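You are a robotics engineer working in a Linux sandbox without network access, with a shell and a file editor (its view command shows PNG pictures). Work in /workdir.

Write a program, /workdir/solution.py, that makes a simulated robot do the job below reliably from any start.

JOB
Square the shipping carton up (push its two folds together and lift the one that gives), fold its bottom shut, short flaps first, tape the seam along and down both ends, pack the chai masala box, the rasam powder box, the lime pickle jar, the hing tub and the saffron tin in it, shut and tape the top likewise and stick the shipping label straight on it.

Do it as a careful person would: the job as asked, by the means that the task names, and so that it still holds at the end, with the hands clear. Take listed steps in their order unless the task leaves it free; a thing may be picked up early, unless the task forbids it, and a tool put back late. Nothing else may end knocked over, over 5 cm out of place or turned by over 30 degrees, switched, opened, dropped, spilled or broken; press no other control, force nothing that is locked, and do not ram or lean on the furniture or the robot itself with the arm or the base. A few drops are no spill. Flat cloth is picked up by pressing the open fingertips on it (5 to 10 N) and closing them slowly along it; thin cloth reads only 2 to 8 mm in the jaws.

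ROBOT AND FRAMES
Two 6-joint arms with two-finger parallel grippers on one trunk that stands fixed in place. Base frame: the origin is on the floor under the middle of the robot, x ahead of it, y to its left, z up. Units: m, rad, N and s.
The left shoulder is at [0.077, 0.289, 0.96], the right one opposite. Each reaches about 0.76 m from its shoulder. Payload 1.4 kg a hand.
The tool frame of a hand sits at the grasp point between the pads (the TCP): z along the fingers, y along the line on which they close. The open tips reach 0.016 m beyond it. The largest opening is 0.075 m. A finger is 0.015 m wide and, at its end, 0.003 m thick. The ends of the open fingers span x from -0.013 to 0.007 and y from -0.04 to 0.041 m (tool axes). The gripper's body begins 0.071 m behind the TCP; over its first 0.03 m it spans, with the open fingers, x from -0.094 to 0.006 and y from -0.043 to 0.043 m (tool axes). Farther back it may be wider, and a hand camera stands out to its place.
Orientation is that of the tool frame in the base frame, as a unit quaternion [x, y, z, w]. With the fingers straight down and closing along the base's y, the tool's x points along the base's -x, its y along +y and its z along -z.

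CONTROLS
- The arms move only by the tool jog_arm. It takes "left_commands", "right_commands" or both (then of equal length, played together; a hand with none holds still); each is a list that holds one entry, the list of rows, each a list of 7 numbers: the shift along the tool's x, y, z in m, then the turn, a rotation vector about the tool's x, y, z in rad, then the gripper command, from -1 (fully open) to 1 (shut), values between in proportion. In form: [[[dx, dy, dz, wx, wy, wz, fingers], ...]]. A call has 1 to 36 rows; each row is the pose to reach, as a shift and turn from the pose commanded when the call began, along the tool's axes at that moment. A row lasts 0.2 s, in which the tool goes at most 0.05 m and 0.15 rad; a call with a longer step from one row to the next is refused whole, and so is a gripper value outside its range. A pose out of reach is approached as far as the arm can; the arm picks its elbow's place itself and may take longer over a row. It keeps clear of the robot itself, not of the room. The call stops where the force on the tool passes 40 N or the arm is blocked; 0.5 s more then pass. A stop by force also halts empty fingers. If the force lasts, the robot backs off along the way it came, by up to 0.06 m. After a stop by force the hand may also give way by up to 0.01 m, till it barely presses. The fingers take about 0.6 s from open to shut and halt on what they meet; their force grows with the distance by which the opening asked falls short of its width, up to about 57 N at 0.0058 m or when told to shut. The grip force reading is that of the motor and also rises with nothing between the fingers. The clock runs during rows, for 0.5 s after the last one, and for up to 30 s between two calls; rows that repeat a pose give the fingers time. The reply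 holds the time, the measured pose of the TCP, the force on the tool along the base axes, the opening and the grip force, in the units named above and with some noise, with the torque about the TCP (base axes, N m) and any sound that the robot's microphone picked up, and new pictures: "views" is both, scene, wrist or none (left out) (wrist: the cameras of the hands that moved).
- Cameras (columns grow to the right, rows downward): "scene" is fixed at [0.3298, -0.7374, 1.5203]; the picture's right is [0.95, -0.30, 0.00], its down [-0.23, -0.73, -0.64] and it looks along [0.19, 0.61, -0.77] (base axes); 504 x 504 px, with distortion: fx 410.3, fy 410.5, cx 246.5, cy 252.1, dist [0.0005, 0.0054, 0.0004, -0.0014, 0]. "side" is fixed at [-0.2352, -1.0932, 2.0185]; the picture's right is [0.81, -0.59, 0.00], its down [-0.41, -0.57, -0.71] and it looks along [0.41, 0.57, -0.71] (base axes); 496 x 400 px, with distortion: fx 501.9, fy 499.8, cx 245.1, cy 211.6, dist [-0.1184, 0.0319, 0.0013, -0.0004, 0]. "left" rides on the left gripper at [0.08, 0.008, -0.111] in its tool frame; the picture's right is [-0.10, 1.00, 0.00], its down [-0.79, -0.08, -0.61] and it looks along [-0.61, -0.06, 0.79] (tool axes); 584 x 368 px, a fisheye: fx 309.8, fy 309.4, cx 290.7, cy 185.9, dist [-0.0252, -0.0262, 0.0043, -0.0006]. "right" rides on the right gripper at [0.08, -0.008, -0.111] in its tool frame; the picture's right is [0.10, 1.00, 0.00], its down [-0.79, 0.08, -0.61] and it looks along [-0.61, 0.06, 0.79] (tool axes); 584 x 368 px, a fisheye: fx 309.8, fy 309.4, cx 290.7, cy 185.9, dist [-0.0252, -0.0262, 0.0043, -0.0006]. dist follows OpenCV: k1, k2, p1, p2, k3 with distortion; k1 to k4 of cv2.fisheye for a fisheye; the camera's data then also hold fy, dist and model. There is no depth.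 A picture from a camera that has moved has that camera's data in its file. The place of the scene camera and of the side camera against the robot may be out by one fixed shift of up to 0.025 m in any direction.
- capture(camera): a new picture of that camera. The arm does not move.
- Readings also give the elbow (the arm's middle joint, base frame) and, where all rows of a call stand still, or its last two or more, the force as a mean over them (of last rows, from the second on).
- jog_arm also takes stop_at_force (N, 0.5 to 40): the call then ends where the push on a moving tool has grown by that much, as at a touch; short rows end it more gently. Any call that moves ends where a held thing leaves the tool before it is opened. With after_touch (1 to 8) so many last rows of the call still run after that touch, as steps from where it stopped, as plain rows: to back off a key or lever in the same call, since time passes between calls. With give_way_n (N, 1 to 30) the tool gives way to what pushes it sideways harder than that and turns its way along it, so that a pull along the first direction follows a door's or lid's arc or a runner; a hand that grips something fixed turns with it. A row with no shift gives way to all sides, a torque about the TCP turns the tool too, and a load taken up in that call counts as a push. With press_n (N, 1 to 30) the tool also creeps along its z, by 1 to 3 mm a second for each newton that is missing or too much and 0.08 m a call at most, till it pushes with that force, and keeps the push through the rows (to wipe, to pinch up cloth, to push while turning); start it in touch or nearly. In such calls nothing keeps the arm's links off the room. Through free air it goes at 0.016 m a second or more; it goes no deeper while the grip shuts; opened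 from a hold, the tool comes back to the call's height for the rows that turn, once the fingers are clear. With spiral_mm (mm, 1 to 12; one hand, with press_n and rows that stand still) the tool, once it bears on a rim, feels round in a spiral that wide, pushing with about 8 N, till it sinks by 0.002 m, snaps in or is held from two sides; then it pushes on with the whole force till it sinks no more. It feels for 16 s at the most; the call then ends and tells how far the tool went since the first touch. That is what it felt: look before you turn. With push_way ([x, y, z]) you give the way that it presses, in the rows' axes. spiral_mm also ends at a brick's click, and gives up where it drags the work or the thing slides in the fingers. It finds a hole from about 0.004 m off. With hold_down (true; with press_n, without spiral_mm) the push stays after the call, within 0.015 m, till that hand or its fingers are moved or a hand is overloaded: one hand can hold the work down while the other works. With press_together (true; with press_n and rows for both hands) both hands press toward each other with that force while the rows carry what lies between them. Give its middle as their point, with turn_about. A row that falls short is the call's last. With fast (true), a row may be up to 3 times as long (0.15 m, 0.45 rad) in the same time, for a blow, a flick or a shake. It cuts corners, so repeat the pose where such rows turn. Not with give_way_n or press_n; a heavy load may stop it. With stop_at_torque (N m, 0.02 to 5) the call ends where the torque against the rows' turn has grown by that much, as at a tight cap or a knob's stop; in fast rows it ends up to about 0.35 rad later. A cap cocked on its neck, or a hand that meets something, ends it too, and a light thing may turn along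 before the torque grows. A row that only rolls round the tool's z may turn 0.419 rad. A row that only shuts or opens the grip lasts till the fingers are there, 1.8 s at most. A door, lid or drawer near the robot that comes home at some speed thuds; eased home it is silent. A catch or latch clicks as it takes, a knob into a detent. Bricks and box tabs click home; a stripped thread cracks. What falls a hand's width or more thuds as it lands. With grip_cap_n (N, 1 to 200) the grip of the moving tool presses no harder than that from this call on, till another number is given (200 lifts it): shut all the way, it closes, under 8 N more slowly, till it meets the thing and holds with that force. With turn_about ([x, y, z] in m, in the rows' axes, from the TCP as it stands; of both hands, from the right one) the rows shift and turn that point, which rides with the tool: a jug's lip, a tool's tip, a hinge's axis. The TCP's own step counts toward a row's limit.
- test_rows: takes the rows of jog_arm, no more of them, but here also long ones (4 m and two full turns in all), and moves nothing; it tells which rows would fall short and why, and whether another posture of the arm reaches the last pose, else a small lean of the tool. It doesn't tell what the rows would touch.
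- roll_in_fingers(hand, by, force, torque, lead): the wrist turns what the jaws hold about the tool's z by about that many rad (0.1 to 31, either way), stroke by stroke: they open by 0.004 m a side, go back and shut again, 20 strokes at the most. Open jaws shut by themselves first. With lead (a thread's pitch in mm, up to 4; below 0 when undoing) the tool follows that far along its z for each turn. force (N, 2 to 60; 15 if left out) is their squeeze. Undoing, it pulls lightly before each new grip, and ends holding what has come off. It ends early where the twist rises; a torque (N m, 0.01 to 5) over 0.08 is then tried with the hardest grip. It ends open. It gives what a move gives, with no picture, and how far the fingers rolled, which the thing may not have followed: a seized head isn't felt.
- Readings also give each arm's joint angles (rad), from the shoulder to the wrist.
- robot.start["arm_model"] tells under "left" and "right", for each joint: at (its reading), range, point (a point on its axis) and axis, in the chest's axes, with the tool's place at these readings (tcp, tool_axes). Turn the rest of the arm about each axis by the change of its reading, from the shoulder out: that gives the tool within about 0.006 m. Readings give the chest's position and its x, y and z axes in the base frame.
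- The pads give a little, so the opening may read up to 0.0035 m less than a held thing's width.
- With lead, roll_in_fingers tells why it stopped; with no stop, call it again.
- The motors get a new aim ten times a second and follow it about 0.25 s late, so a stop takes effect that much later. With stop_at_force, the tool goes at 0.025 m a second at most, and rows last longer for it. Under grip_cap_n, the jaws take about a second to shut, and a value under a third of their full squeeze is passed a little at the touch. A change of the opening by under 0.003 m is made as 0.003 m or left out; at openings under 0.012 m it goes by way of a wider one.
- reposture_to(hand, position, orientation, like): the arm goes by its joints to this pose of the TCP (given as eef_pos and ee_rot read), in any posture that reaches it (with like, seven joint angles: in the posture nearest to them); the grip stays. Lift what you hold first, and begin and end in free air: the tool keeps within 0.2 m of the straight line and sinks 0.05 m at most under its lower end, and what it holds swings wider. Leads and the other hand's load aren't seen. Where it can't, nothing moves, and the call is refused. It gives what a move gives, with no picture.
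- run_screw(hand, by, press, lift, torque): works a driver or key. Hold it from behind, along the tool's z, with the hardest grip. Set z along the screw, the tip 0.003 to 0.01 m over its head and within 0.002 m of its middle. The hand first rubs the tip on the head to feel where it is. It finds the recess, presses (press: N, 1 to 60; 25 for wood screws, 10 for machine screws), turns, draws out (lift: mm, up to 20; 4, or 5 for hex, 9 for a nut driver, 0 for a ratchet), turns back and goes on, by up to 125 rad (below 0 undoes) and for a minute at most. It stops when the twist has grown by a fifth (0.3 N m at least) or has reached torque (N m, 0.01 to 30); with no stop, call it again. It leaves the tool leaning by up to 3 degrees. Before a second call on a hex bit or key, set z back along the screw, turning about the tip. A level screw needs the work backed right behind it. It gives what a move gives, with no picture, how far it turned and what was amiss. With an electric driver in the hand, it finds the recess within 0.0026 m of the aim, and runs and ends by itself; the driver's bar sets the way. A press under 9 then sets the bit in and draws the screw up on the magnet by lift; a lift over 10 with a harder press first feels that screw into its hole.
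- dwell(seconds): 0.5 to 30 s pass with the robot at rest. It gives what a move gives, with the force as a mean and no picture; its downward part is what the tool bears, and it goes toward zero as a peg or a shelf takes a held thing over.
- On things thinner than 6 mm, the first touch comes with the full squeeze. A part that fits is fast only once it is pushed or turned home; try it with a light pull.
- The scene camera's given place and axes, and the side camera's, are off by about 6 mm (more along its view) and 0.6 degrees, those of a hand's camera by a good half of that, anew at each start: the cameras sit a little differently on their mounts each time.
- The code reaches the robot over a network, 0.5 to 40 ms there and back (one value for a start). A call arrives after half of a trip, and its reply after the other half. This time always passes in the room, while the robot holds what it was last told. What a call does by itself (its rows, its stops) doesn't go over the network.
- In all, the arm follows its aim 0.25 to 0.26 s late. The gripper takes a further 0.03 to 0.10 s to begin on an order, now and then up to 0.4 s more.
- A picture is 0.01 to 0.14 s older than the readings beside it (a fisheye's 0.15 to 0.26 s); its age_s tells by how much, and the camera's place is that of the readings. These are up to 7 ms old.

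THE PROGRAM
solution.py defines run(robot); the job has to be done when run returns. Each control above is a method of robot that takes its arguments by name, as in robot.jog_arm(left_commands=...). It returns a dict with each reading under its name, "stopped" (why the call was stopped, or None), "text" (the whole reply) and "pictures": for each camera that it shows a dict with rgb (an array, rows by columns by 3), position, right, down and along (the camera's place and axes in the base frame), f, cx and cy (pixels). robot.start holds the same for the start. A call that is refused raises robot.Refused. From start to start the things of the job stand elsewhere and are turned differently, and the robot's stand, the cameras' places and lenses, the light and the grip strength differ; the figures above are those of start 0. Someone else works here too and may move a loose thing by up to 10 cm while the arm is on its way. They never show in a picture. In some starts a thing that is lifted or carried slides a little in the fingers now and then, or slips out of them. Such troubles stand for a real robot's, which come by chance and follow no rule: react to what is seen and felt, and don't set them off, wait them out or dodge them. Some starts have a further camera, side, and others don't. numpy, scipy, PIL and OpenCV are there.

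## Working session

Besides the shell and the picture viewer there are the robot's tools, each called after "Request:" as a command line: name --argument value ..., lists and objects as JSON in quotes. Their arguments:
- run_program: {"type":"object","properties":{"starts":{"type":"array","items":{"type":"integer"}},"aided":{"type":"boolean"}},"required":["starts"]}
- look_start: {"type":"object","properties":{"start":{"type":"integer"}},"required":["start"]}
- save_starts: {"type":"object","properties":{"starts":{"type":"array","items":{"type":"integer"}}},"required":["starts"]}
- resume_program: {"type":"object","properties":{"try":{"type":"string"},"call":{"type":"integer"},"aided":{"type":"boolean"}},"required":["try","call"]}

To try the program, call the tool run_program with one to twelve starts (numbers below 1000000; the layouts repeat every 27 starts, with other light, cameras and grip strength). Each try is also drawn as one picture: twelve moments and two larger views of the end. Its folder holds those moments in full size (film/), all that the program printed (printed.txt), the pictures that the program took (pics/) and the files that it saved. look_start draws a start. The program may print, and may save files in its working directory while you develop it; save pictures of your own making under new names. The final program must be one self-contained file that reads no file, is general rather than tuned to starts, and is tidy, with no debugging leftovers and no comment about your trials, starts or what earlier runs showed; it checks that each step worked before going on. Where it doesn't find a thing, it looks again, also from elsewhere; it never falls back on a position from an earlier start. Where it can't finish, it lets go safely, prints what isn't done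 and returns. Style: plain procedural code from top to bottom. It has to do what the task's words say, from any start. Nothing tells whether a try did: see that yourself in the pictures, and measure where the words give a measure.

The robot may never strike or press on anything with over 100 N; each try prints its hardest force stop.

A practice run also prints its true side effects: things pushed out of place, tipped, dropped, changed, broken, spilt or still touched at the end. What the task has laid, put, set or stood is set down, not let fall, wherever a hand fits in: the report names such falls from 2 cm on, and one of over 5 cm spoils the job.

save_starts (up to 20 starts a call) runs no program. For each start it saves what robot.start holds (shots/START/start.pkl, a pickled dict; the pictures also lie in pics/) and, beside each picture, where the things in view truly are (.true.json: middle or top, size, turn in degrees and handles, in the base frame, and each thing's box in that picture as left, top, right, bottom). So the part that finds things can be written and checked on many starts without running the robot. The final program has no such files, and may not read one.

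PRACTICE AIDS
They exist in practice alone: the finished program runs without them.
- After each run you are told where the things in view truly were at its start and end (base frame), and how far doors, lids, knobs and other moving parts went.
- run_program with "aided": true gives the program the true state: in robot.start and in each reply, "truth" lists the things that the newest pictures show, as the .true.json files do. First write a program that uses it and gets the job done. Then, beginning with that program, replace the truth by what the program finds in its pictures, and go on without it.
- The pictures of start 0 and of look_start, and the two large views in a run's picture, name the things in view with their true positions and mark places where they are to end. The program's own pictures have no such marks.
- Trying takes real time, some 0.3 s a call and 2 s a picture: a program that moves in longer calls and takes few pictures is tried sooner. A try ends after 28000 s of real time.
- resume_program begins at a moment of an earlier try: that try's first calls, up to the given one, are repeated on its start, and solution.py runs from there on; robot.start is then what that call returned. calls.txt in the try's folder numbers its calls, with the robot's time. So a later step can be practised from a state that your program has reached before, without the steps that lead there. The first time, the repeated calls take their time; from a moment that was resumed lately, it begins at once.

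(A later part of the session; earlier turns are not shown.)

```bash
cd /workdir; cat dev/space.py dev/dbg.py dev/gunlib.py dev/tipping.py dev/folding.py; cat solution.py
```

```text
from motion import *

TABLE = 0.74
# Balls (x, y, z, radius in the tool's frame) that make up a finger, and the rest of the hand.
FINGER = np.array([(.003, .001, .012, .004), (-.009, .001, .012, .004), (.002, .003, -.008, .005), (-.018, .003, -.008, .005),
                   (0, .007, -.032, .008), (-.017, .007, -.032, .008), (-.034, .007, -.032, .008),
                   (-.004, .011, -.058, .011), (-.028, .011, -.058, .011), (-.052, .011, -.058, .011), (-.08, .011, -.07, .012)])
PALM = np.array([(x, y, -.09, .02) for x in (-.014, -.044, -.074) for y in (-.026, 0, .026)] +
                [(-.044, 0, -.125, .034), (-.044, 0, -.166, .04), (.02, 0, -.14, .01), (.052, 0, -.128, .01), (.085, 0, -.116, .019)])


def balls(h, q, width=None):
    """Centres and radii of balls that cover an arm and what it holds; the first 22 are the fingers."""
    width = 0.0375 * (1 - G.grip[h]) if width is None else width
    p, R, J, at = fk(h, q, True)
    finger = FINGER + V(0, width / 2, 0, 0)
    hand = np.vstack([finger, finger * V(1, -1, 1, 1), PALM, G.held[h]])
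    up = J[3:, 4] * (1 if h == 'left' else -1)
    arm = [(*(at[4] + up * .05), .035), (*at[3], .042), (*at[2], .052)]
    arm += [(*(at[2] + (at[3] - at[2]) * t), .042) for t in (.2, .4, .6, .8)]
    arm = np.array(arm)
    P = np.vstack([p + hand[:, :3] @ R.T, arm[:, :3]])
    return root(h) + (P - root(h)) @ turned(G.arm[h][13:16]).T + G.arm[h][10:13], np.r_[hand[:, 3], arm[:, 3]]


def block(centre, yaw, size):
    return np.asarray(centre, float), rot(Z, yaw), np.asarray(size, float) / 2


def gaps(P, r, blocks):
    """Each ball's distance from the nearest block."""
    best = np.full(len(P), 1.0)
    for c, A, half in blocks:
        d = np.abs((P - c) @ A) - half
        best = np.minimum(best, np.linalg.norm(np.maximum(d, 0), axis=1) + np.minimum(d.max(1), 0))
    return best - r


def other(h):
    return HANDS[1 - HANDS.index(h)]


def room(h, q, skip=(), width=None, mate=None, first=0):
    """An arm's distance from the things that are known, and from the other arm's balls."""
    P, r = (a[first:] for a in balls(h, q, width))
    gap = gaps(P, r, [b for name, b in G.blocks.items() if name not in skip]).min()
    if mate is not None:
        gap = min(gap, (np.linalg.norm(P[:, None] - mate[0], axis=2) - r[:, None] - mate[1]).min())
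    return gap


def rate(h, poses, skip=(), width=None, mate=None, first=0):
    """The least joint margin and the least room over some poses of a hand."""
    solved = [solve(h, *e[:2]) for e in poses]
    margin = min(m for q, m in solved)
    return margin, min(room(h, q, skip, width, mate, first) for q, m in solved) if margin > 0 else -1.0


def strides(way, pace):
    out = []
    for a, b in zip(way, way[1:]):
        n = 1 + int(np.abs(b - a).max() / pace)
        out += [a + (b - a) * i / n for i in range(1, n + 1)]
    return out


def route(h, goal, width, mate):
    """Joint way points to a goal that keep clear of everything; the roomiest that was found."""
    start = G.q[h]
    ends = [(q, room(h, q, (), width, mate)) for q in (start, goal)]

    def lack(way, worst):
        most = 0.0
        steps = strides(way, 0.07)
        for q in steps[1::3] + steps[::3] + steps[2::3]:
            need = min(0.03, *(gap - 0.003 + 0.04 * np.abs(q - e).max() for e, gap in ends))
            most = max(most, need - room(h, q, (), width, mate))
            if most >= worst:
                break
        return most

    best = (lack([start, goal], 9), [start, goal])
    rng = np.random.default_rng(0)
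    for i in range(250):
        if best[0] <= 0:
            break
        spread, vias = 0.03 + i * 0.001, []
        for t in ((0.5,), (0.0, 1.0), (0.2, 0.8))[i % 3]:
            p, R = place_of(h, start + (goal - start) * t)
            d = rng.normal(0, spread, 3) * V(0.6, 0.6, 0.7)
            p = p + V(d[0], d[1], abs(d[2]) + spread / 2) - R[:, 2] * spread * rng.random()
            vias += [q for q, m in (solve(h, p, between((p, R), (p, lean(heading(h, p), 45)), k)[1]) for k in (0, 0.15, 0.3, 0.6)) if m > 0.05][:1]
        way = [start, *vias, goal]
        best = min(best, (lack(way, best[0]), way), key=lambda e: e[0])
    if best[0] > 0:
        print('   !! route', h, round(best[0], 3), [round(e[1], 3) for e in ends])
    return best[1]


def travel(goals, grip=None, pace=0.11, hold=1, **kw):
    """Takes the hands by their joints to {hand: (p, R)}, round what is in the way."""
    end = {h: solve(h, *g[:2])[0] for h, g in goals.items()}
    grips = {h: G.grip[h] if grip is None else grip for h in end}
    width = {h: 0.0375 * (1 - min(grips[h], G.grip[h])) for h in end}
    if len(end) == 2:
        ways = {h: strides(route(h, end[h], width[h], None), pace) for h in end}
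        n = max(map(len, ways.values()))
        ways = {h: [w[min(i, len(w) - 1)] for i in range(n + hold)] for h, w in ways.items()}
        apart = [room('left', a, G.blocks, width['left'], balls('right', b, width['right'])) for a, b in zip(ways['left'], ways['right'])]
        if min(apart) > min(0.04, apart[0] - 0.005, apart[-1] - 0.005):
            return drive({h: [(q, grips[h]) for q in ways[h]] for h in end}, **kw)
    for h in sorted(end, key=lambda h: -room(h, end[h], G.blocks, width[h], balls(other(h), G.q[other(h)]))):
        way = strides(route(h, end[h], width[h], balls(other(h), G.q[other(h)])), pace)
        drive({h: [(q, grips[h]) for q in way + way[-1:] * hold]}, **kw)
    return G.r
from calib import *
import pickle, os, glob
def report(h, tag=''):
    p, R = pose(h); a=aim(h)
    print(f'[{G.n} {G.r.get("t",0):.0f}s]', tag, h[0], 'p', p.round(3), 'err', ((p - a[0]) * 1000).round(0), 'rot', np.degrees(rotvec(R @ a[1].T)).round(1),
          'F', G.r[h + '_force'], 'w', G.r[h + '_width'], G.r[h + '_grasp_force'])
def things():
    t=G.r.get('truth') or []
    if isinstance(t,dict): t=t.get('things',t)
    return {x['name']:x for x in t}
def angles(tag='',names=('shipping carton',)):
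    T=things()
    print(f'[{G.n} {G.r.get("t",0):.0f}s]',tag, ' '.join(f"{n[16:].replace(' flap','').replace('bottom','B').replace('top','T')}={t['now']:.0f}" for n,t in sorted(T.items()) if 'now' in t),
          *[f"{n[-6:]}:{t.get('centre')} yaw {t.get('yaw')} tilt {t.get('tilt')}" for n,t in T.items() if n in names])
def ckpt(name):
    d={k:v for k,v in G.__dict__.items() if k not in('robot',)}
    pickle.dump(d,open(f'ck_{name}.pkl','wb')); print('== ckpt',name,'call',G.n)
def restore(robot,run,name):
    d=pickle.load(open(glob.glob(f'/workdir/runs/{run}/ck_{name}.pkl')[0],'rb'))
    G.push={h:np.zeros(3) for h in HANDS}; G.point={h:Z*.016 for h in HANDS}; G.held={h:np.zeros((0,4)) for h in HANDS}; G.blocks={}; G.__dict__.update(d); G.robot=robot
    if robot and 'left_eef_pos' not in G.r: dwell(0.5)
def peek(h, target, campos, up=12, zmin=0.775):
    """tool pose with the camera at campos and the target a little above the picture's middle"""
    best=None
    for r in range(0,360,10):
        d=unit(np.asarray(target)-campos); C=frame(d,Y if abs(d[1])<.9 else X)@rot(Z,deg(r))@rot(X,-deg(up))
        R=C@G.mount[h][1].T; p=campos-R@G.mount[h][0]
        q,m=solve(h,p,R)
        low=min((p+R@V(*c))[2]-rr for c,rr in (((0,0,.016),.005),((-.044,0,-.095),.05),((.083,0,-.118),.022),((-.044,0,-.166),.045)))
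        s=min(m,0.3)-0.05*np.abs(q-G.q[h]).max()
        if low>zmin and m>.03 and (best is None or s>best[0]): best=(s,p,R)
    if best is None: print('no peek',campos)
    return best and best[1:]
def world5():
    B=G.blocks
    B['table']=block((.6,-.2,.70),0,(.66,1.25,.08)); B['wall']=block((.5,.48,1),0,(2,.1,2)); B['stand']=block((0,0,.83),0,(.26,.9,.1))
    B['poster']=block((.8,-.3,.9),0,(.2,.42,.32)); B['feeder']=block((.62,.14,.778),0,(.14,.12,.076)); B['gun']=block((.487,-.526,.769),deg(10),(.307,.125,.058))
    for n,c,s in (('chai',(.479,.19),(.06,.06,.075)),('rasam',(.322,.137),(.06,.04,.075)),('jar',(.588,.282),(.052,.052,.07)),('hing',(.658,.027),(.04,.04,.062)),('saf',(.469,.352),(.046,.046,.036))):
        B[n]=block((*c,TABLE+s[2]/2),0,s)
from dbg import *
ROLLER=V(.1415,-.0505,0)
def grasp(gx,t,flip):
    R=rot(Y,-deg(t))@DOWN
    if flip: R=R@rot(Z,math.pi)
    return V(gx,-.019,-.003),R
def gun(p,s,psi):
    a=deg(psi); gx=-math.cos(a)*s-math.sin(a)*Z; gy=-math.sin(a)*s+math.cos(a)*Z
    R=np.column_stack([gx,gy,np.cross(gx,gy)]); return p-R@ROLLER,R
def on(o,g,d=0*Z): return o[0]+o[1]@g[0]+d, o[1]@g[1]
def gunrep(tag):
    t=things().get('red tape gun'); print('   gun',tag,t and {k:t[k] for k in t if k not in('name','box')})
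    for n,t in things().items():
        if 'tape' in n and n!='red tape gun': print('   ',t)
from gunlib import *
SIDE={'left':1.0,'right':-1.0}
def clamp_pose(h,c,A,th,o,gap=0.0,a=40,dl=10):
    B=A@rot(Y,deg(th)); s=SIDE[h]
    return tip(c+B@o+A@V(0,s*(.124+gap),0), B@rot(Y,deg(dl-90))@lean(-90*s,a,180))
def tip_over(c,psi,far,low,o,goal,gpsi,F=8):
    A=rot(Z,psi); u=A@Y
    at=lambda c,A,th,gap=0.0,up=0: {h:clamp_pose(h,c+Z*up,A,th,o,gap) for h in HANDS}
    def run(S,**kw): go({h:[s[h] for s in S] for h in HANDS},**kw)
    swing(at(c,A,0,.06,.04),grip=-0.6)
    run([at(c,A,0,.02)]); settle(*HANDS)
    run([at(c,A,0,0)],step=.008); bear({h:-SIDE[h]*F*u for h in HANDS},rows=5,views='scene'); angles('clamped')
    for h in HANDS: report(h)
    S=[]
    for th in (0,15,30,45,60,75,90):
        k=th/90; B=rot(Z,psi+(gpsi-psi)*k)
        p=c+(V(*goal,0)-c)*k; p[2]=TABLE+far*math.sin(deg(th))+low*math.cos(deg(th))+.02
        S.append(at(p,B,th))
    u=B@Y
    run(S[:4],step=.02,turn=.09,views='scene'); angles('45')
    run(S[4:],step=.02,turn=.09,push={h:-SIDE[h]*F*u for h in HANDS},views='scene'); angles('90')
    for h in HANDS: report(h)
    p[2]-=.024
    run([at(p,B,90)]*2,step=.008,views='scene'); angles('down')
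    bear({h:0*u for h in HANDS},rows=4)
    run([at(p,B,90,.03),at(p,B,90,.06,.08)],step=.02,views='scene'); angles('free')
def flap_way(pivot,psi,back,high,goal,gpsi,tau0,tau1,tau2,yaw,roll):
    """pivot: middle of the far lower edge; the upper flap's hinge lies back and high from it."""
    def at(p,ps,th,tau,bend=None,dz=0,off=0,g=1.0):
        A=rot(Z,ps); H=p+A@rot(Y,deg(th))@V(-back,0,high)+Z*dz
        B=A@rot(Y,deg(90-tau)); R=B@rot(Z,deg(yaw))@lean(0,90,roll)
        edge=H-A@rot(Y,deg(90-tau if bend is None else bend))@X*.085
        return tip(edge+B@V(.028,0,off),R,g)
    a=at(pivot,psi,0,tau0,0,0,.012,-1.0)
    reach=[(a[0]-a[1][:,2]*.06+Z*0,a[1],-1.0),a]
    reach[0]=(a[0]-rot(Z,psi)@X*.06,a[1],-1.0)
    pinch=[at(pivot,psi,0,tau0,(90-tau0)*.6,0,.01,.2),at(pivot,psi,0,tau0,None,0,0,.7),at(pivot,psi,0,tau0)]
    drag=[at(pivot+(goal-pivot)*k,psi+(gpsi-psi)*k,28*k,tau0+(tau1-tau0)*k,None,-.004*k) for k in (.1,.3,.5,.75,1)]
    over=[at(goal,gpsi,th,tau1+(tau2-tau1)*(th-28)/62,None,-.006) for th in (40,50,60,70,80,90)]
    return reach,pinch,drag,over
def raise_by_flap(h,*a):
    reach,pinch,drag,over=flap_way(*a)
    travel({h:reach[0]},grip=-1.0); go({h:reach[1:]},step=.02)
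    go({h:pinch+pinch[-1:]*2},step=.008,views='scene'); report(h,'pinch'); angles('pinch')
    go({h:drag},step=.015,views='scene'); report(h); angles('28')
    go({h:over[:3]},step=.015,views='scene'); report(h); angles('60')
    go({h:over[3:]},step=.012,views='scene'); report(h); angles('90')
    fingers(h,-.6); shift(h,Z*.05-X*.02,views='scene'); angles('free')
from tipping import *
def short_pose(h,c,psi,ph,a,pitch,d=.06,out=0.0,dv=0.0,roll=0):
    """c: middle of the rim"""
    A=rot(Z,psi); s=SIDE[h]; f=deg(ph); n=V(0,s*math.cos(f),math.sin(f)); t=V(0,-s*math.sin(f),math.cos(f))
    return tip(c+A@(V(dv,s*.12,-.004)+t*d+n*(.006+out)), A@lean(-90*s,a,roll)@rot(X,deg(pitch)*s*(1 if roll==0 else -1)))
def long_pose(h,c,psi,side,ph,a,pitch,d=.06,out=0.0,du=0.0,roll=0):
    """side +1: far flap. out>0: outer face, <0: inner face"""
    A=rot(Z,psi); s=SIDE[h]; f=deg(ph); n=V(side*math.cos(f),0,math.sin(f)); t=V(-side*math.sin(f),0,math.cos(f))
    return tip(c+A@(V(side*.085,du,0)+t*d+n*out), A@lean(-90*s,a,roll)@rot(X,deg(pitch)*s*(1 if roll==0 else -1)))
def both(L,**kw): go({h:[s[h] for s in L] for h in HANDS},**kw)
import sys; sys.path.insert(0, '/workdir/dev')
from folding import *
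def run(robot):
    restore(robot,'029_start5','stand')
    c=V(.468,-.163,.927); psi=deg(-2)
    G.blocks['carton']=block((.468,-.163,.876),psi,(.17,.31,.272))
    sp=lambda ph,d,o:{'left':long_pose('left',c,psi,1,ph,45,-20,d,-o),'right':long_pose('right',c,psi,-1,ph,32,-15,d,-o-.008)}
    travel(sp(0,.12,.03),grip=1.0)
    both([sp(0,.06,.03),sp(0,.06,.005),sp(-15,.06,.005),sp(-32,.06,.005)],step=.012,views='scene'); angles('spread')
    for h in HANDS: report(h)
    both([sp(0,.06,.025),sp(0,.13,.025)],step=.015,views='scene'); angles('free')
    T=things(); l,r=(V(*T[f'shipping carton {n} wall']['centre']) for n in HANDS); c=(l+r)/2+Z*.051; psi=math.atan2((l-r)[1],(l-r)[0])-math.pi/2
    G.blocks['carton']=block(c-Z*.051,psi,(.2,.28,.272))
    at=lambda ph,**k:{h:short_pose(h,c,psi,ph,38,-20,dv=-.02*SIDE[h],**k) for h in HANDS}
    def run(L,**kw): both(L,step=.012,views='scene',**kw)
    travel(at(0,out=.05),grip=1.0); ckpt('spread')
    run([at(0),at(15),at(30)]); angles('30')
    run([at(45),at(60)]); angles('60')
    run([at(75),at(90)]); angles('90')
    for h in HANDS: report(h)
    run([at(90,out=.06)]); angles('free')
    run([at(60),at(90),at(105),at(120)]); angles('120')
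    for h in HANDS: report(h)
    run([at(105),at(90),at(90,out=.06)]); angles('free')
    run([at(60),at(90),at(105),at(120),at(135,d=.055)]); angles('135')
    run([at(105),at(90),at(90,out=.06)]); angles('free')
    dwell(5); snap('side'); angles('free')
    ckpt('short')
```

```bash
cd /workdir; cat dev/vision.py dev/calib.py; cat tools/last.sh tools/t.py
```

```text
from space import *
from scipy.ndimage import map_coordinates
from scipy.optimize import least_squares

LONG, WIDE, FLAP, CARD = 0.24, 0.17, 0.085, 0.004


def learn_cast(cam):
    """The camera's colour cast, taken from the grey table top."""
    P = np.array([[x, y, TABLE] for x in np.arange(0.34, 0.8, 0.01) for y in np.arange(-0.7, 0.36, 0.01)])
    px = project(cam, P)
    im = cv2.GaussianBlur(cam['rgb'].astype(np.float32), (0, 0), 1.5)
    px = px[in_view(cam, px, 5)].astype(int)
    c = np.log(im[px[:, 1], px[:, 0]] + 4)
    d = np.stack([c[:, 0] - c[:, 1], c[:, 2] - c[:, 1]], 1)[(c[:, 1] > math.log(80)) & (c[:, 1] < math.log(195))]
    d = d[(d[:, 0] - d[:, 1] < 0.33) & (np.abs(d) < 0.25).all(1)]
    m = np.median(d, 0)
    m = np.median(d[np.abs(d - m).max(1) < 0.05], 0)
    G.cast[cam['name']] = np.exp(-V(m[0], 0, m[1])).astype(np.float32)


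def in_view(cam, px, border):
    H, W = cam['rgb'].shape[:2]
    return (px[..., 0] > border) & (px[..., 0] < W - 1 - border) & (px[..., 1] > border) & (px[..., 1] < H - 1 - border)


def brown(cam):
    """Adds white-balanced colour maps to a view; returns red minus blue, which is about zero on the table."""
    if 'brown' not in cam:
        im = cv2.GaussianBlur(cam['rgb'].astype(np.float32), (0, 0), 0.7) * G.cast[cam['name']]
        lg = np.log(im + 4)
        cam.update(im=im, brown=im[..., 0] - im[..., 2], rb=lg[..., 0] - lg[..., 2], rg=lg[..., 0] - lg[..., 1])
    return cam['brown']


def is_card(rb, rg):
    return (rb > 0.32) & (rb < 0.9) & (rg > 0.09) & (rg < 0.36) & (rg < 0.62 * rb)


def sample(img, px):
    return map_coordinates(img, [px[..., 1], px[..., 0]], order=1, mode='nearest')


def flat_edges(m=(0.136, 0.132, 0.003, 0.003)):
    """Outline of the flat carton's upper face: points, edge directions, outward directions (x to the top, y to the left fold)."""
    lo, sh, g1, g2 = m
    def z(y):
        return 0.0139 - max(0.0, y - 0.035) * 0.035
    segs = []
    for s in (-1, 1):
        segs += [((s * lo, -0.205 + g1), (s * lo, 0.035 - g1), s * X), ((s * sh, 0.035 + g2), (s * sh, 0.205 - g2), s * X),
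                 ((s * 0.053, -0.205 + g1), (s * lo, -0.205 + g1), -Y), ((s * 0.05, 0.205 - g2), (s * sh, 0.205 - g2), Y)]
    segs += [((-0.049, -0.205), (0.049, -0.205), -Y), ((-0.045, 0.205), (0.045, 0.205), Y)]
    P, D, N = [], [], []
    for (a, b, n), k in zip(segs, [14, 10, 6, 6] * 2 + [6, 6]):
        a, b = V(*a, z(a[1])), V(*b, z(b[1]))
        for t in (np.arange(k) + 0.5) / k:
            P.append(a + (b - a) * t)
            D.append(unit(b - a))
            N.append(n)
    return np.array(P), np.array(D), np.array(N)


def find_edges(cam, P, D, N, reach):
    """Searches across each projected edge for the step from card to something else."""
    f = brown(cam)
    px = project(cam, P)
    t = project(cam, P + D * 0.002) - px
    n = np.stack([t[:, 1], -t[:, 0]], 1) / (np.linalg.norm(t, axis=1, keepdims=True) + 1e-9)
    n *= np.sign(((project(cam, P + N * 0.002) - px) * n).sum(1) + 1e-12)[:, None]
    s = np.arange(-reach - 4, reach + 4.01, 0.5)
    Q = px[:, None] + n[:, None] * s[None, :, None]
    v = sample(f, Q)
    g = v[:, :-4] - v[:, 4:]
    k = np.arange(8, len(s) - 8)
    inner, outer = Q[:, k - 6], Q[:, k + 8]
    rb, rg = sample(cam['rb'], inner), sample(cam['rg'], inner)
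    card = is_card(rb, rg)
    score = g[:, k - 2] * card * (1 - 0.4 * np.abs(s[k]) / (reach + 1))
    best = score.argmax(1)
    i, j = np.arange(len(P)), k[best] - 2
    a, b, c = g[i, j - 1], g[i, j], g[i, j + 1]
    off = s[k[best]] + 0.25 * np.clip((a - c) / np.minimum(a - 2 * b + c, -1e-6), -2, 2)
    hit = px + n * off[:, None]
    inside = sample(f, hit - n * 3)
    far = sample(cam['im'][..., 1], hit + n * 7)
    ok = (score[i, best] > 0.2 * inside) & (inside > 18) & (far > 0.42 * sample(cam['im'][..., 1], hit - n * 3))
    ok &= in_view(cam, hit, 4) & (((P - cam['p']) @ cam['R'][:, 2]) > 0.02)
    return ok, hit, n


def ground(x0, x1, y0, y1, z, cell):
    xs, ys = np.arange(x0, x1, cell), np.arange(y0, y1, cell)
    return np.stack([*np.meshgrid(xs, ys, indexing='ij'), np.full((len(xs), len(ys)), z)], -1)


def find_flat(cams):
    """Place (x, y, turn) of the flat carton from whole pictures, or None."""
    P = ground(0.1, 0.95, -0.7, 0.3, TABLE + 0.012, 0.005)
    vote = np.zeros(P.shape[:2], np.float32)
    for cam in cams:
        brown(cam)
        px = project(cam, P)
        rb, rg, g = sample(cam['rb'], px), sample(cam['rg'], px), sample(cam['im'][..., 1], px)
        vote += in_view(cam, px, 2) * (g > 60) * (is_card(rb, rg) * 1.0 - (np.abs(rb) < 0.15) * (g < 200))
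    k = np.arange(-56, 57) * 0.005
    a, b = np.meshgrid(k, k, indexing='ij')
    best = (0, None)
    for t in np.radians(np.arange(-90, 90, 2)):
        u, v = np.abs(a * math.cos(t) + b * math.sin(t)), np.abs(b * math.cos(t) - a * math.sin(t))
        inner, outer = (u < 0.134) & (v < 0.204), (u < 0.164) & (v < 0.234)
        score = cv2.filter2D(vote, -1, (inner * 2.0 - outer).astype(np.float32) / outer.sum(), borderType=cv2.BORDER_CONSTANT)
        i = np.unravel_index(score.argmax(), score.shape)
        if score[i] > best[0]:
            best = (score[i], V(*P[i][:2], t))
    return best[1] if best[0] > 0.35 * len(cams) else None


def slot_side(cam, flat):
    """Positive if the dark slots between the flaps lie on the side where the model has them."""
    def dark(y):
        P = np.array([[[s * u, y + d, 0.012] for d in np.arange(-0.014, 0.0141, 0.001)] for s in (-1, 1) for u in np.linspace(0.062, 0.122, 7)])
        px = project(cam, V(*flat[:2], TABLE) + P @ rot(Z, flat[2]).T)
        g, ok = sample(cam['im'][..., 1], px), is_card(sample(cam['rb'], px), sample(cam['rg'], px)) & in_view(cam, px, 2)
        return ((1 - g.min(1) / np.median(g, 1)) * (ok[:, 0] & ok[:, -1])).sum()
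    return dark(0.035) - dark(-0.035)


def nudged(cam, x):
    return dict(cam, p=cam['p'] + x[:3], R=turned(x[3:6]) @ cam['R'])


def sight_flat(cam, flat, reaches=(36, 28, 18, 10, 5, 3)):
    """The camera's place in the flat carton's frame, with the root of its information matrix, or None."""
    brown(cam)
    P, D, N = flat_edges()
    A = rot(Z, flat[2])
    cam, x = dict(cam, p=A.T @ (cam['p'] - V(*flat[:2], TABLE)), R=A.T @ cam['R']), np.zeros(6)
    for reach in reaches:
        ok, hit, n = find_edges(nudged(cam, x), P, D, N, reach)
        if ok.sum() < 25:
            return None
        fit = least_squares(lambda x: np.r_[((project(nudged(cam, x), P[ok]) - hit[ok]) * n[ok]).sum(1), x * reach / V(.2, .2, .2, 1, 1, 1)],
                            x, loss='cauchy', f_scale=max(0.4, reach / 8), max_nfev=12)
        x = fit.x
    good = np.abs(fit.fun[:-6]) < 1.0
    if good.sum() < 40 or good.mean() < 0.75:
        return None
    cam = nudged(cam, x)
    keep = np.nonzero(ok)[0][good]
    J = np.stack([((project(nudged(cam, e * 1e-5), P[keep]) - project(cam, P[keep])) * n[keep]).sum(1) / 1e-5 for e in np.eye(6)], 1)
    cov = np.linalg.inv(J.T @ J + np.eye(6)) * 1.5 ** 2 + np.diag(V(.0008, .0008, .0008, .002, .002, .002) ** 2)
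    return cam['p'], cam['R'], np.linalg.cholesky(np.linalg.inv(cov)).T


def finger_tip(cams):
    """Picture place of the shut fingertips; only the gripper is dark in all of a hand's pictures."""
    g = np.percentile([c['rgb'][110:200, 250:335].astype(np.float32).mean(2) for c in cams], 70, axis=0)
    g = cv2.resize(g, None, fx=4, fy=4, interpolation=cv2.INTER_LINEAR)
    body = g < (np.median(g[300:, 140:200]) + np.median(g[:60])) / 2
    n, lab = cv2.connectedComponents(body.astype(np.uint8))
    body = lab == np.bincount(lab[-1][lab[-1] > 0]).argmax()
    top = int(np.argmax(body.sum(1) >= 16))
    return V(250 + (np.nonzero(body[top + 6:top + 18])[1].mean() + 0.5) / 4 - 0.5, 110 + top / 4 - 0.5)


def adjust(shots, tips, flat):
    """Fits both arms' unknowns and the carton's place to the hand cameras' sightings of the flat carton."""
    def misfit(x):
        A, c = rot(Z, x[46]), V(x[44], x[45], TABLE)
        out = []
        for i, h in enumerate(HANDS):
            arm = x[22 * i:22 * i + 22]
            sag_of = np.r_[0, arm[6:10], 0]
            for s in shots:
                if s['name'] == h and s['seen']:
                    p, R = eye(h, *place_of(h, s['q'] + arm[:6] + sag_of * s['weight'] - BACKLASH * s['way'], arm), arm)
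                    out.append(s['seen'][2] @ np.r_[A.T @ (p - c) - s['seen'][0], cv2.Rodrigues(A.T @ R @ s['seen'][1].T)[0].ravel()])
            p, R = eye(h, np.zeros(3), np.eye(3), arm)
            out.append((project(dict(tips[h][0], p=p, R=R), V(0.0055, 0, 0.016)) - tips[h][1]) / 1.0)
            out.append((arm - ARM_MEAN) / ARM_SPREAD)
            out.append((place_of(h, usual[h] + arm[:6] + sag_of * load[h], arm)[0] - fk(h, usual[h])[0]) / 0.005)
        return np.concatenate(out)
    usual = {h: ik(h, root(h) * V(1, 0.5, 0) + V(0.36, 0, 0.85), lean(0, 15))[0] for h in HANDS}
    load = {h: weight(h, usual[h]) for h in HANDS}
    for s in shots:
        s['weight'] = weight(s['name'], s['q'])
    fit = least_squares(misfit, np.r_[G.arm['left'], G.arm['right'], flat], loss='soft_l1', f_scale=2.0, x_scale=np.r_[ARM_SPREAD, ARM_SPREAD, .01, .01, .02], max_nfev=10)
    G.arm = {'left': fit.x[:22], 'right': fit.x[22:44]}
    for s in shots:
        s['p'], s['R'] = eye(s['name'], *place_of(s['name'], s['q'] + unseen(s['name'], s['q'], s['way'], G.arm[s['name']])))
    return fit.x[44:], math.sqrt((fit.fun ** 2).mean())
from vision import *

# Poses (place, heading, tilt, roll) from which the hands look at the flat carton to calibrate the arms.
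SURVEY = {'left': [(0.55, 0.1, 0.91, -20, 20, 30), (0.28, 0.12, 0.92, -30, 0, 90), (0.33, 0.17, 0.91, -110, 50, -10),
                   (0.55, 0.08, 0.99, -60, 70, 80), (0.42, 0.1, 0.94, -20, 70, 70), (0.47, 0.08, 0.92, -10, 60, 60),
                   (0.29, 0.03, 1.0, -90, 60, -70), (0.39, 0.16, 0.94, -100, 50, -110), (0.41, 0.08, 0.94, -110, 10, -120)],
          'right': [(0.33, -0.19, 0.91, -120, 10, -90), (0.46, -0.19, 1.06, 30, 50, 110), (0.31, -0.54, 0.91, 100, 10, 110),
                    (0.5, -0.44, 0.91, 60, 50, 10), (0.33, -0.35, 0.91, 70, 50, 10), (0.29, -0.4, 0.98, 40, 0, -40),
                    (0.58, -0.31, 1.07, -20, 30, -110), (0.41, -0.39, 0.91, 10, 60, -60), (0.39, -0.39, 0.92, -30, 40, -70)]}


def locate_flat():
    """The flat carton as the fixed camera sees it now, or None."""
    cam = snap('scene')
    flat = find_flat([cam])
    if flat is not None and slot_side(cam, flat) < 0:
        flat[2] += math.pi
    return flat


def place_fixed(name, flat):
    """Corrects a fixed camera's place by its view of the flat carton."""
    cam = snap(name)
    seen = sight_flat(cam, flat)
    if seen:
        A, c = rot(Z, flat[2]), V(*flat[:2], TABLE)
        gap = np.r_[seen[0] - A.T @ (cam['p'] - c), rotvec(seen[1] @ cam['R'].T @ A)]
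        W = seen[2].T @ seen[2]
        x = np.linalg.solve(W + np.diag(V(.015, .015, .015, .008, .008, .008) ** -2), W @ gap)
        G.fixed[name] = (cam['p'] + A @ x[:3], turned(A @ x[3:]) @ cam['R'])


def calibrate():
    """Calibrates arms and cameras on the flat carton; returns the carton's place."""
    for name in G.r['pictures']:
        learn_cast(view(name))
    G.watchers = [name for name in G.r['pictures'] if name not in HANDS]
    flat = locate_flat()
    shots = []
    for i in range(len(SURVEY['left'])):
        swing({h: (V(*SURVEY[h][i][:3]), lean(*SURVEY[h][i][3:])) for h in HANDS}, grip=1.0, hold=2, views='wrist')
        shots += [view(h) for h in HANDS]
    for s in shots:
        s['seen'] = sight_flat(s, flat)
    own = {h: [s for s in shots if s['name'] == h] for h in HANDS}
    flat, rms = adjust(shots, {h: (own[h][0], finger_tip(own[h])) for h in HANDS}, flat)
    print('calibrated', flat, rms, [sum(s['seen'] is not None for s in own[h]) for h in HANDS])
    for h in HANDS:
        resync(h)
    swing({'left': (V(0.3, 0.2, 1.0), lean(-20, 25)), 'right': (V(0.28, -0.42, 1.0), lean(-20, 20))})
    for name in G.watchers:
        place_fixed(name, flat)
    return flat
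#!/bin/bash
# montage of the pictures of the newest run: last.sh cols scale [glob]
d=$(ls -dt /workdir/runs/*/ | head -1)
python3 /workdir/tools/mont.py /workdir/v/a.png $1 $2 $(ls $d/pics/${3:-*}.png | grep -v /000_)
import sys; sys.path.insert(0,'/workdir/dev')
from geo import *
import pickle,json,glob
def truth(s):
    T={}
    for f in glob.glob(f'/workdir/shots/{s}/pics/*.true.json'):
        for t in json.load(open(f))['things']: T[t['name']]=t
    return T
def start(s): return pickle.load(open(f'/workdir/shots/{s}/start.pkl','rb'))
def loadcam(f):
    f=f.replace('.png','')
    d=json.load(open(f+'.json')); d['rgb']=cv2.imread(f+'.png')[...,::-1].copy(); return cam_of(d)
def big(cam,s=2): return cv2.resize(cam['rgb'][...,::-1],None,fx=s,fy=s,interpolation=cv2.INTER_CUBIC)
def line(im,cam,a,b,col=(0,255,0),s=2,n=12):
    P=np.linspace(a,b,n); px=(project(cam,P)+0.5)*s-0.5
    cv2.polylines(im,[np.round(px*8).astype(np.int32)],False,col,1,cv2.LINE_AA,3)
def poly(im,cam,P,col=(0,255,0),s=2):
    for i in range(len(P)): line(im,cam,P[i],P[(i+1)%len(P)],col,s)
def grid(ims,cols):
    h=max(i.shape[0] for i in ims); w=max(i.shape[1] for i in ims)
    M=np.zeros(((len(ims)+cols-1)//cols*h,cols*w,3),np.uint8)
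    for k,i in enumerate(ims): M[k//cols*h:k//cols*h+i.shape[0],k%cols*w:k%cols*w+i.shape[1]]=i
    return M
def flat_truth(s):
    T=truth(s); b=T['shipping carton back wall']; l=T['shipping carton left wall']
    u=unit((V(*l['centre'])-V(*b['centre']))*V(1,1,0)); c=V(*b['centre'])+u*0.085
    return V(c[0],c[1],math.atan2(u[1],u[0])-math.pi/2)
```

```bash
cd /workdir; cat runs/020_start5/solution.py; echo ------; cat runs/021_start5/solution.py; echo -----; cat runs/029_start5/solution.py; cat runs/029_start5/printed.txt; echo ----; cat runs/031_start5/printed.txt
```

```text
import sys; sys.path.insert(0, '/workdir/dev')
from dbg import *
def run(robot):
    restore(robot,'011_start5','cal')
    f=G.flat; A=rot(Z,f[2]); W=lambda x,y,z: V(f[0],f[1],TABLE)+A@V(x,y,z)
    RL=rot(Y,deg(-12))@lean(-90,15,-90); RR=rot(Y,deg(-5))@lean(90,-8,90); hz=.001
    swing({'left':tip(W(0,.217,.1),RL),'right':tip(W(0,-.22,.1),RR)})
    go({'left':[tip(W(0,.217,.012),RL)],'right':[tip(W(0,-.225,hz+.005),RR)]}); settle('left','right')
    go({'left':[tip(W(0,.208,0),RL)]*3,'right':[tip(W(0,-.215,hz),RR)]*3},step=0.005,push={'left':V(0,0,-5)})
    go({'right':[tip(W(0,-.207,hz),RR)]*3},step=0.005,push={'right':V(0,3,0),'left':V(0,-3,-5)})
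    bear({'left':V(0,-8,-6),'right':V(0,8,0)},rows=4)
    go({'right':[tip(W(0,-.207,0.035),RR)]*2},step=0.005)
    bear({'left':V(0,-29,-6),'right':V(0,29,-1)},rows=8,views='scene'); angles('crack')
    bear({'left':V(0,-14,-5),'right':V(0,14,-1)},rows=4,views='scene'); angles('13')
    RR2=lean(80,27,80); RL2=rot(Y,deg(-15))@lean(-90,30,-90)
    def at(t,ph,b,sl=0,sr=0):
        B=V(0,b,.004); u=V(0,math.cos(deg(ph)),math.sin(deg(ph))); a=deg(180-t+ph); w=V(0,math.cos(a),math.sin(a)); n=V(0,w[2],-w[1])
        pl=B+.24*u+sl*w+n*0.007 if sl else B+.243*u-Z*.004
        pr=B+(.17-sr)*w-n*0.007*min(1,t/60)+w*0.003*max(0,1-t/60)
        k=np.clip((t-15)/60,0,1)
        return {'left':tip(W(*pl),between((X,RL),(X,RL2),np.clip((t-45)/40,0,1))[1]),'right':tip(W(*pr),between((X,RR),(X,RR2),k)[1])}
    def path(L,F,down=0):
        S=[at(*x) for x in L]; d=unit(S[-1]['left'][0]-S[-1]['right'][0])
        go({h:[s[h] for s in S] for h in HANDS},step=0.012,push={'left':-F*d-Z*down,'right':F*d},views='scene')
        tl,tr=[pose(h)[0]+pose(h)[1][:,2]*.016 for h in HANDS]
        angles(f'{L[-1]} AC {np.linalg.norm(tl-tr):.3f} aim {np.linalg.norm(S[-1]["left"][0]+S[-1]["left"][1][:,2]*.016-S[-1]["right"][0]-S[-1]["right"][1][:,2]*.016):.3f}')
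    path([(20,0,-.035),(30,0,-.04)],11,5)
    path([(45,0,-.05),(60,0,-.06)],7,4)
    path([(75,0,-.07,0,.01)],4,2)
    ckpt('s75')
    path([(85,5,-.07,0.012,.012),(100,20,-.07,.012,.012)],3)
    path([(110,30,-.07,0.012,.012),(120,40,-.07,.012,.012)],3)
    snap('side')
    path([(100,20,-.07,0.012,.012),(90,0,-.07,.012,.012)],0)
    go({'left':[(aim('left')[0]+V(0,.04,.02),RL2)],'right':[(aim('right')[0]+V(0,-.09,.02),RR2)]},views='scene'); angles('free')
    dwell(10); snap('side'); angles('free')
    ckpt('sq')
------
import sys; sys.path.insert(0, '/workdir/dev')
from dbg import *
def run(robot):
    restore(robot,'020_start5','s75')
    f=G.flat; A=rot(Z,f[2]); W=lambda x,y,z: V(f[0],f[1],TABLE)+A@V(x,y,z)
    RL=rot(Y,deg(-12))@lean(-90,15,-90); RR=rot(Y,deg(-5))@lean(90,-8,90); hz=.001
    RR2=lean(80,27,80); RL2=rot(Y,deg(-15))@lean(-90,30,-90)
    def at(t,ph,b,sl=0,sr=0):
        B=V(0,b,.004); u=V(0,math.cos(deg(ph)),math.sin(deg(ph))); a=deg(180-t+ph); w=V(0,math.cos(a),math.sin(a)); n=V(0,w[2],-w[1])
        pl=B+.24*u+sl*w+n*0.007 if sl else B+.243*u-Z*.004
        pr=B+(.17-sr)*w-n*0.007*min(1,t/60)+w*0.003*max(0,1-t/60)
        k=np.clip((t-15)/60,0,1)
        return {'left':tip(W(*pl),between((X,RL),(X,RL2),np.clip((t-45)/40,0,1))[1]),'right':tip(W(*pr),between((X,RR),(X,RR2),k)[1])}
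    def path(L,F,down=0):
        S=[at(*x) for x in L]; d=unit(S[-1]['left'][0]-S[-1]['right'][0])
        go({h:[s[h] for s in S] for h in HANDS},step=0.012,push={'left':-F*d-Z*down,'right':F*d},views='scene')
        tl,tr=[pose(h)[0]+pose(h)[1][:,2]*.016 for h in HANDS]
        angles(f'{L[-1]} AC {np.linalg.norm(tl-tr):.3f} aim {np.linalg.norm(S[-1]["left"][0]+S[-1]["left"][1][:,2]*.016-S[-1]["right"][0]-S[-1]["right"][1][:,2]*.016):.3f}')
    RL2=rot(Y,deg(-30))@lean(-90,35,-90); RR2=rot(Y,deg(-12))@lean(90,27,90)
    path([(85,5,-.06,0.012,.012),(100,20,-.05,.012,.012)],3)
    path([(110,30,-.04,0.012,.012),(120,38,-.02,.012,.012)],3)
    path([(135,50,0,0.012,.012),(150,62,.02,.012,.012)],3)
    snap('side'); dwell(3)
    for h in HANDS: report(h)
    path([(135,50,0,0.012,.012),(120,38,-.02,.012,.012),(100,20,-.05,0.012,.012),(90,0,-.06,.012,.012)],0)
    go({'left':[(aim('left')[0]+V(0,.04,.02),RL2)],'right':[(aim('right')[0]+V(0,-.11,.04),RR2)]},views='scene'); angles('free')
    dwell(10); snap('side'); angles('free')
    dwell(30); snap('side'); angles('free')
    ckpt('sq')
-----
import sys; sys.path.insert(0, '/workdir/dev')
from tipping import *
def run(robot):
    restore(robot,'021_start5','sq'); world5()
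    G.blocks['carton']=block((.476,-.126,.825),deg(2),(.272,.3,.17))
    travel({'left': (V(0.3, 0.2, 1.05), lean(-20, 35))})
    raise_by_flap('right',V(.609,-.147,.745),deg(2),.183,.16,V(.40,-.2,.74),0,55,48,30,-10,-90)
    G.blocks['carton']=block((.48,-.2,.876),0,(.19,.3,.272))
    travel({'right': (V(0.28, -0.52, 1.0), lean(-30, 35))},views='scene'); angles('end'); snap('side')
    ckpt('stand')
[41 133s] pinch r p [ 0.378 -0.15   0.957] err [12.  3. 10.] rot [ 1.2 -2.1 -1.1] F [0.1, 0.0, -1.7] w 0.0038 13.9
[41 133s] pinch back B=-21 back T=0 back wall=113 front B=1 left B=0 left wall=67 right B=-0 right T=0 right wall=67 carton:[0.468, -0.087, 0.755] yaw -90.0 tilt 8
[42 136s]  r p [ 0.27  -0.193  1.013] err [11.  4.  1.] rot [ 0.9 -0.7 -0.5] F [1.1, -1.1, -2.7] w 0.0032 10.0
[42 136s] 28 back B=-12 back T=0 back wall=114 front B=1 left B=0 left wall=66 right B=-0 right wall=66 carton:[0.296, -0.127, 0.8] yaw -91.0 tilt 28
[43 139s]  r p [ 0.409 -0.198  1.037] err [ 8. -0.  8.] rot [-0.1 -1.9 -0.8] F [-5.3, -1.9, -0.3] w 0.0032 10.4
[43 139s] 60 back B=1 back T=0 back wall=116 front B=1 left B=0 left wall=64 right B=-0 right T=0 right wall=64 carton:[0.365, -0.126, 0.842] yaw -91.0 tilt 51
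[44 142s]  r p [ 0.538 -0.201  1.006] err [15. -4. 26.] rot [-0.2 -5.1 -0.6] F [-5.0, -1.8, 2.9] w 0.0041 14.1
[44 142s] 90 back B=23 back T=0 back wall=117 front B=1 left B=0 left wall=63 right B=-9 right T=0 right wall=63 carton:[0.429, -0.126, 0.874] yaw -90.0 tilt 82
[46 144s] free back B=8 back T=0 back wall=114 front B=1 left B=0 left wall=66 right B=-1 right T=0 right wall=66 carton:[0.39, -0.127, 0.876] yaw -92.0 tilt 90
[47 149s] end front B=1 left B=0 left T=-1 left wall=66 right B=-1 right T=0 right wall=66 carton:[0.39, -0.127, 0.876] yaw -92.0 tilt 90
== ckpt stand call 48
----
   stopped: None ["left hand out of reach, approached as far as the arm can: row 25 (row 25: the arm can't take that pose from this posture; short by 0.012 m and 0.035 rad)"]
   note 49 ["left hand out of reach, approached as far as the arm can: row 25 (row 25: the arm can't take that pose from this posture; short by 0.012 m and 0.035 rad)"]
   !! reach left 0 -0.184 [ 0.74  1.12  0.24  0.97  1.28 -0.59] [ 0.5179 -0.1541  0.9976]
   !! reach left 1 -0.362 [ 0.71  1.14  0.24  0.96  1.26 -0.61] [ 0.5429 -0.155   0.9976]
   !! reach left 2 -0.474 [ 0.7   1.15  0.24  0.96  1.25 -0.63] [ 0.5585 -0.1555  0.9969]
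   !! reach left 3 -0.576 [ 0.68  1.17  0.24  0.94  1.24 -0.64] [ 0.5754 -0.1561  0.9912]
[50 158s] spread back B=5 back wall=100 front B=-1 left B=-1 left T=-1 left wall=80 right B=-1 right wall=80 carton:[0.367, -0.124, 0.876] yaw -104.0 tilt 90
[50 158s]  l p [ 0.535 -0.098  0.985] err [ 1. 24. 16.] rot [-0.7  1.6  4.2] F [6.4, -5.7, 3.2] w 0.0 45.2
[50 158s]  r p [ 0.371 -0.167  1.003] err [13.  0.  5.] rot [-0.2 -3.1 -0.1] F [3.9, -0.7, 3.1] w 0.0 42.5
   !! reach left 0 -0.22 [ 0.74  1.13  0.24  0.97  1.28 -0.6 ] [ 0.5229 -0.1543  0.9976]
   !! reach left 1 -0.556 [ 0.74  1.02  0.24  1.08  1.28 -0.6 ] [ 0.5229 -0.1543  1.0676]
[51 160s] free back B=5 back wall=100 front B=-1 left B=-1 left T=-1 left wall=80 right B=-1 right wall=80 carton:[0.367, -0.124, 0.876] yaw -104.0 tilt 90
== ckpt spread call 52
[53 167s] 30 back B=5 back wall=100 front B=-1 left B=-1 left wall=80 right B=1 right T=0 right wall=80 carton:[0.374, -0.097, 0.876] yaw -102.0 tilt 90
[54 168s] 60 back B=5 back wall=100 front B=-1 left B=-1 left wall=80 right B=1 right T=0 right wall=80 carton:[0.381, -0.074, 0.876] yaw -101.0 tilt 90
[55 169s] 90 back B=5 back wall=102 front B=-1 left B=-1 left wall=78 right B=1 right T=0 right wall=78 carton:[0.39, -0.054, 0.876] yaw -101.0 tilt 90
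[55 169s]  l p [ 0.445 -0.07   0.995] err [ 6. 15. 54.] rot [-3.2 -2.2  5.5] F [-0.2, 0.4, 2.8] w 0.0 45.5
[55 169s]  r p [ 0.455 -0.234  0.948] err [12. -4.  7.] rot [-0.8 -2.1 -0.5] F [-0.3, -2.0, 3.4] w 0.0 42.6
[56 171s] free back B=5 back wall=102 front B=-1 left B=-1 left wall=78 right B=1 right T=0 right wall=78 carton:[0.39, -0.053, 0.876] yaw -101.0 tilt 90
[57 174s] 120 back B=5 back wall=100 front B=-1 left B=2 left wall=80 right B=2 right T=0 right wall=80 carton:[0.401, -0.054, 0.876] yaw -100.0 tilt 90
[57 174s]  l p [ 0.458 -0.07   0.988] err [18. 10. 78.] rot [-5.4 -5.8  6.8] F [0.5, -1.5, 12.4] w 0.0 45.2
[57 174s]  r p [ 0.463 -0.236  0.93 ] err [21. -2. 20.] rot [ 0.6 -4.9 -0.6] F [1.0, -1.1, 5.7] w 0.0 42.3
[58 176s] free back B=5 back wall=99 front B=-1 left B=1 left wall=81 right B=2 right T=0 right wall=81 carton:[0.396, -0.053, 0.876] yaw -100.0 tilt 90
[59 179s] 135 back B=5 back wall=99 front B=0 left B=2 left wall=81 right B=2 right T=0 right wall=81 carton:[0.402, -0.054, 0.876] yaw -100.0 tilt 90
[60 181s] free back B=5 back wall=97 front B=0 left B=2 left wall=83 right B=2 right T=0 right wall=83 carton:[0.397, -0.054, 0.876] yaw -98.0 tilt 90
[62 187s] free back B=5 back wall=97 front B=0 front T=-0 left B=2 left wall=83 right B=2 right T=0 right wall=83 carton:[0.397, -0.054, 0.876] yaw -98.0 tilt 90
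== ckpt short call 62
```

View /workdir/start0/pics/000_scene.png

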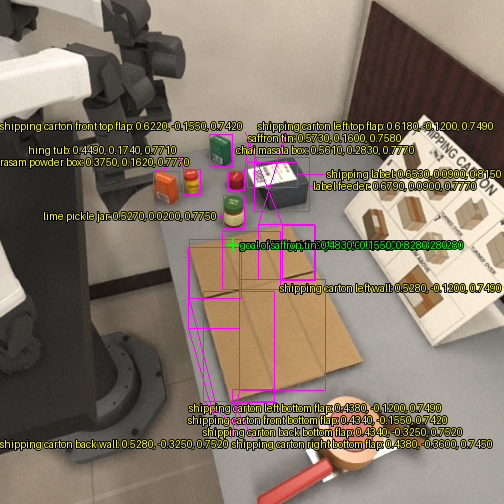

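```bash
cd /workdir; ls v; ls runs/031_start5 runs/031_start5/film; python3 - <<'E'
import json,glob
f=sorted(glob.glob('/workdir/shots/5/pics/*.true.json'))
for x in f:
    d=json.load(open(x)); print(x, [k for k in d if k!='things'])
    for t in d['things']: print('   ',{k:v for k,v in t.items() if k!='box'})
    break
E
```

```text
a.png
b.png
c.png
pnp.pkl
runs/031_start5:
calls.txt
ck_short.pkl
ck_spread.pkl
film
film.png
pics
printed.txt
solution.py

runs/031_start5/film:
00_149s.png
01_158s.png
02_161s.png
03_167s.png
04_168s.png
05_169s.png
06_171s.png
07_174s.png
08_176s.png
09_179s.png
10_181s.png
11_187s.png
/workdir/shots/5/pics/000_left.true.json ['time_s']
    {'name': 'shipping carton', 'centre': [0.478, -0.105, 0.742], 'size': [0.24, 0.101, 0.004], 'yaw': -90.0, 'tilt': 0, 'foot_top_z': [0.74, 0.743]}
    {'name': 'chai masala box', 'centre': [0.479, 0.19, 0.777], 'size': [0.056, 0.034, 0.075], 'yaw': -68.0, 'tilt': 0, 'foot_top_z': [0.74, 0.815]}
    {'name': 'shipping carton inside', 'top': [0.433, -0.105, 0.828], 'size': [0.228, 0.158], 'yaw': -90.0}
    {'name': 'rasam powder box', 'centre': [0.333, 0.112, 0.777], 'size': [0.056, 0.034, 0.075], 'yaw': 81.0, 'tilt': 0, 'foot_top_z': [0.74, 0.815]}
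    {'name': 'lime pickle jar', 'centre': [0.588, 0.282, 0.775], 'size': [0.052, 0.052, 0.07], 'yaw': -138.0, 'tilt': 0, 'foot_top_z': [0.74, 0.81]}
    {'name': 'hing tub', 'centre': [0.658, 0.027, 0.771], 'size': [0.04, 0.04, 0.062], 'yaw': -71.0, 'tilt': 0, 'foot_top_z': [0.74, 0.802]}
    {'name': 'saffron tin', 'centre': [0.469, 0.352, 0.758], 'size': [0.046, 0.046, 0.036], 'yaw': 96.0, 'tilt': 0, 'foot_top_z': [0.74, 0.776]}
    {'name': 'shipping label', 'centre': [0.603, 0.14, 0.815], 'size': [0.076, 0.114, 0.0], 'yaw': -90.0, 'tilt': 0, 'foot_top_z': [0.814, 0.816]}
    {'name': 'shipping carton left bottom flap', 'centre': [0.388, -0.07, 0.749], 'handles': [[0.353, -0.097, 0.75]], 'moves': 'turns', 'axis': [0.0, -1.0, 0.03], 'pivot': [0.431, -0.07, 0.749], 'now': 0.0, 'shut_open': [90.0, 0.0]}
    {'name': 'shipping carton front bottom flap', 'centre': [0.384, -0.105, 0.742], 'handles': [[0.349, -0.066, 0.742]], 'moves': 'turns', 'axis': [0.0, 1.0, 0.0], 'pivot': [0.427, -0.105, 0.742], 'now': 0.0, 'shut_open': [90.0, 0.0]}
    {'name': 'shipping carton left wall', 'centre': [0.478, -0.07, 0.749], 'moves': 'turns', 'axis': [-1.0, 0.0, 0.0], 'pivot': [0.478, -0.155, 0.75], 'now': 2.0, 'shut_open': [90.0, 0.0]}
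    {'name': 'shipping carton back bottom flap', 'centre': [0.384, -0.275, 0.752], 'handles': [[0.349, -0.314, 0.752]], 'moves': 'turns', 'axis': [0.0, -1.0, 0.0], 'pivot': [0.427, -0.275, 0.752], 'now': 0.0, 'shut_open': [90.0, 0.0]}
    {'name': 'shipping carton right bottom flap', 'centre': [0.388, -0.31, 0.745], 'handles': [[0.353, -0.283, 0.744]], 'moves': 'turns', 'axis': [0.0, 1.0, -0.03], 'pivot': [0.431, -0.31, 0.745], 'now': -0.0, 'shut_open': [90.0, 0.0]}
    {'name': 'shipping carton back wall', 'centre': [0.478, -0.275, 0.752], 'moves': 'turns', 'axis': [-1.0, 0.0, 0.0], 'pivot': [0.478, -0.395, 0.75], 'now': 178.0, 'shut_open': [90.0, 0.0]}
    {'name': 'label feeder', 'centre': [0.629, 0.14, 0.777], 'size': [0.12, 0.118, 0.075], 'yaw': -90.0, 'tilt': 0, 'foot_top_z': [0.74, 0.815]}
    {'name': 'shipping carton left top flap', 'centre': [0.568, -0.07, 0.749], 'handles': [[0.603, -0.07, 0.749]], 'moves': 'turns', 'axis': [0.0, 1.0, -0.03], 'pivot': [0.525, -0.07, 0.749], 'now': 0.0, 'shut_open': [90.0, 0.0]}
```

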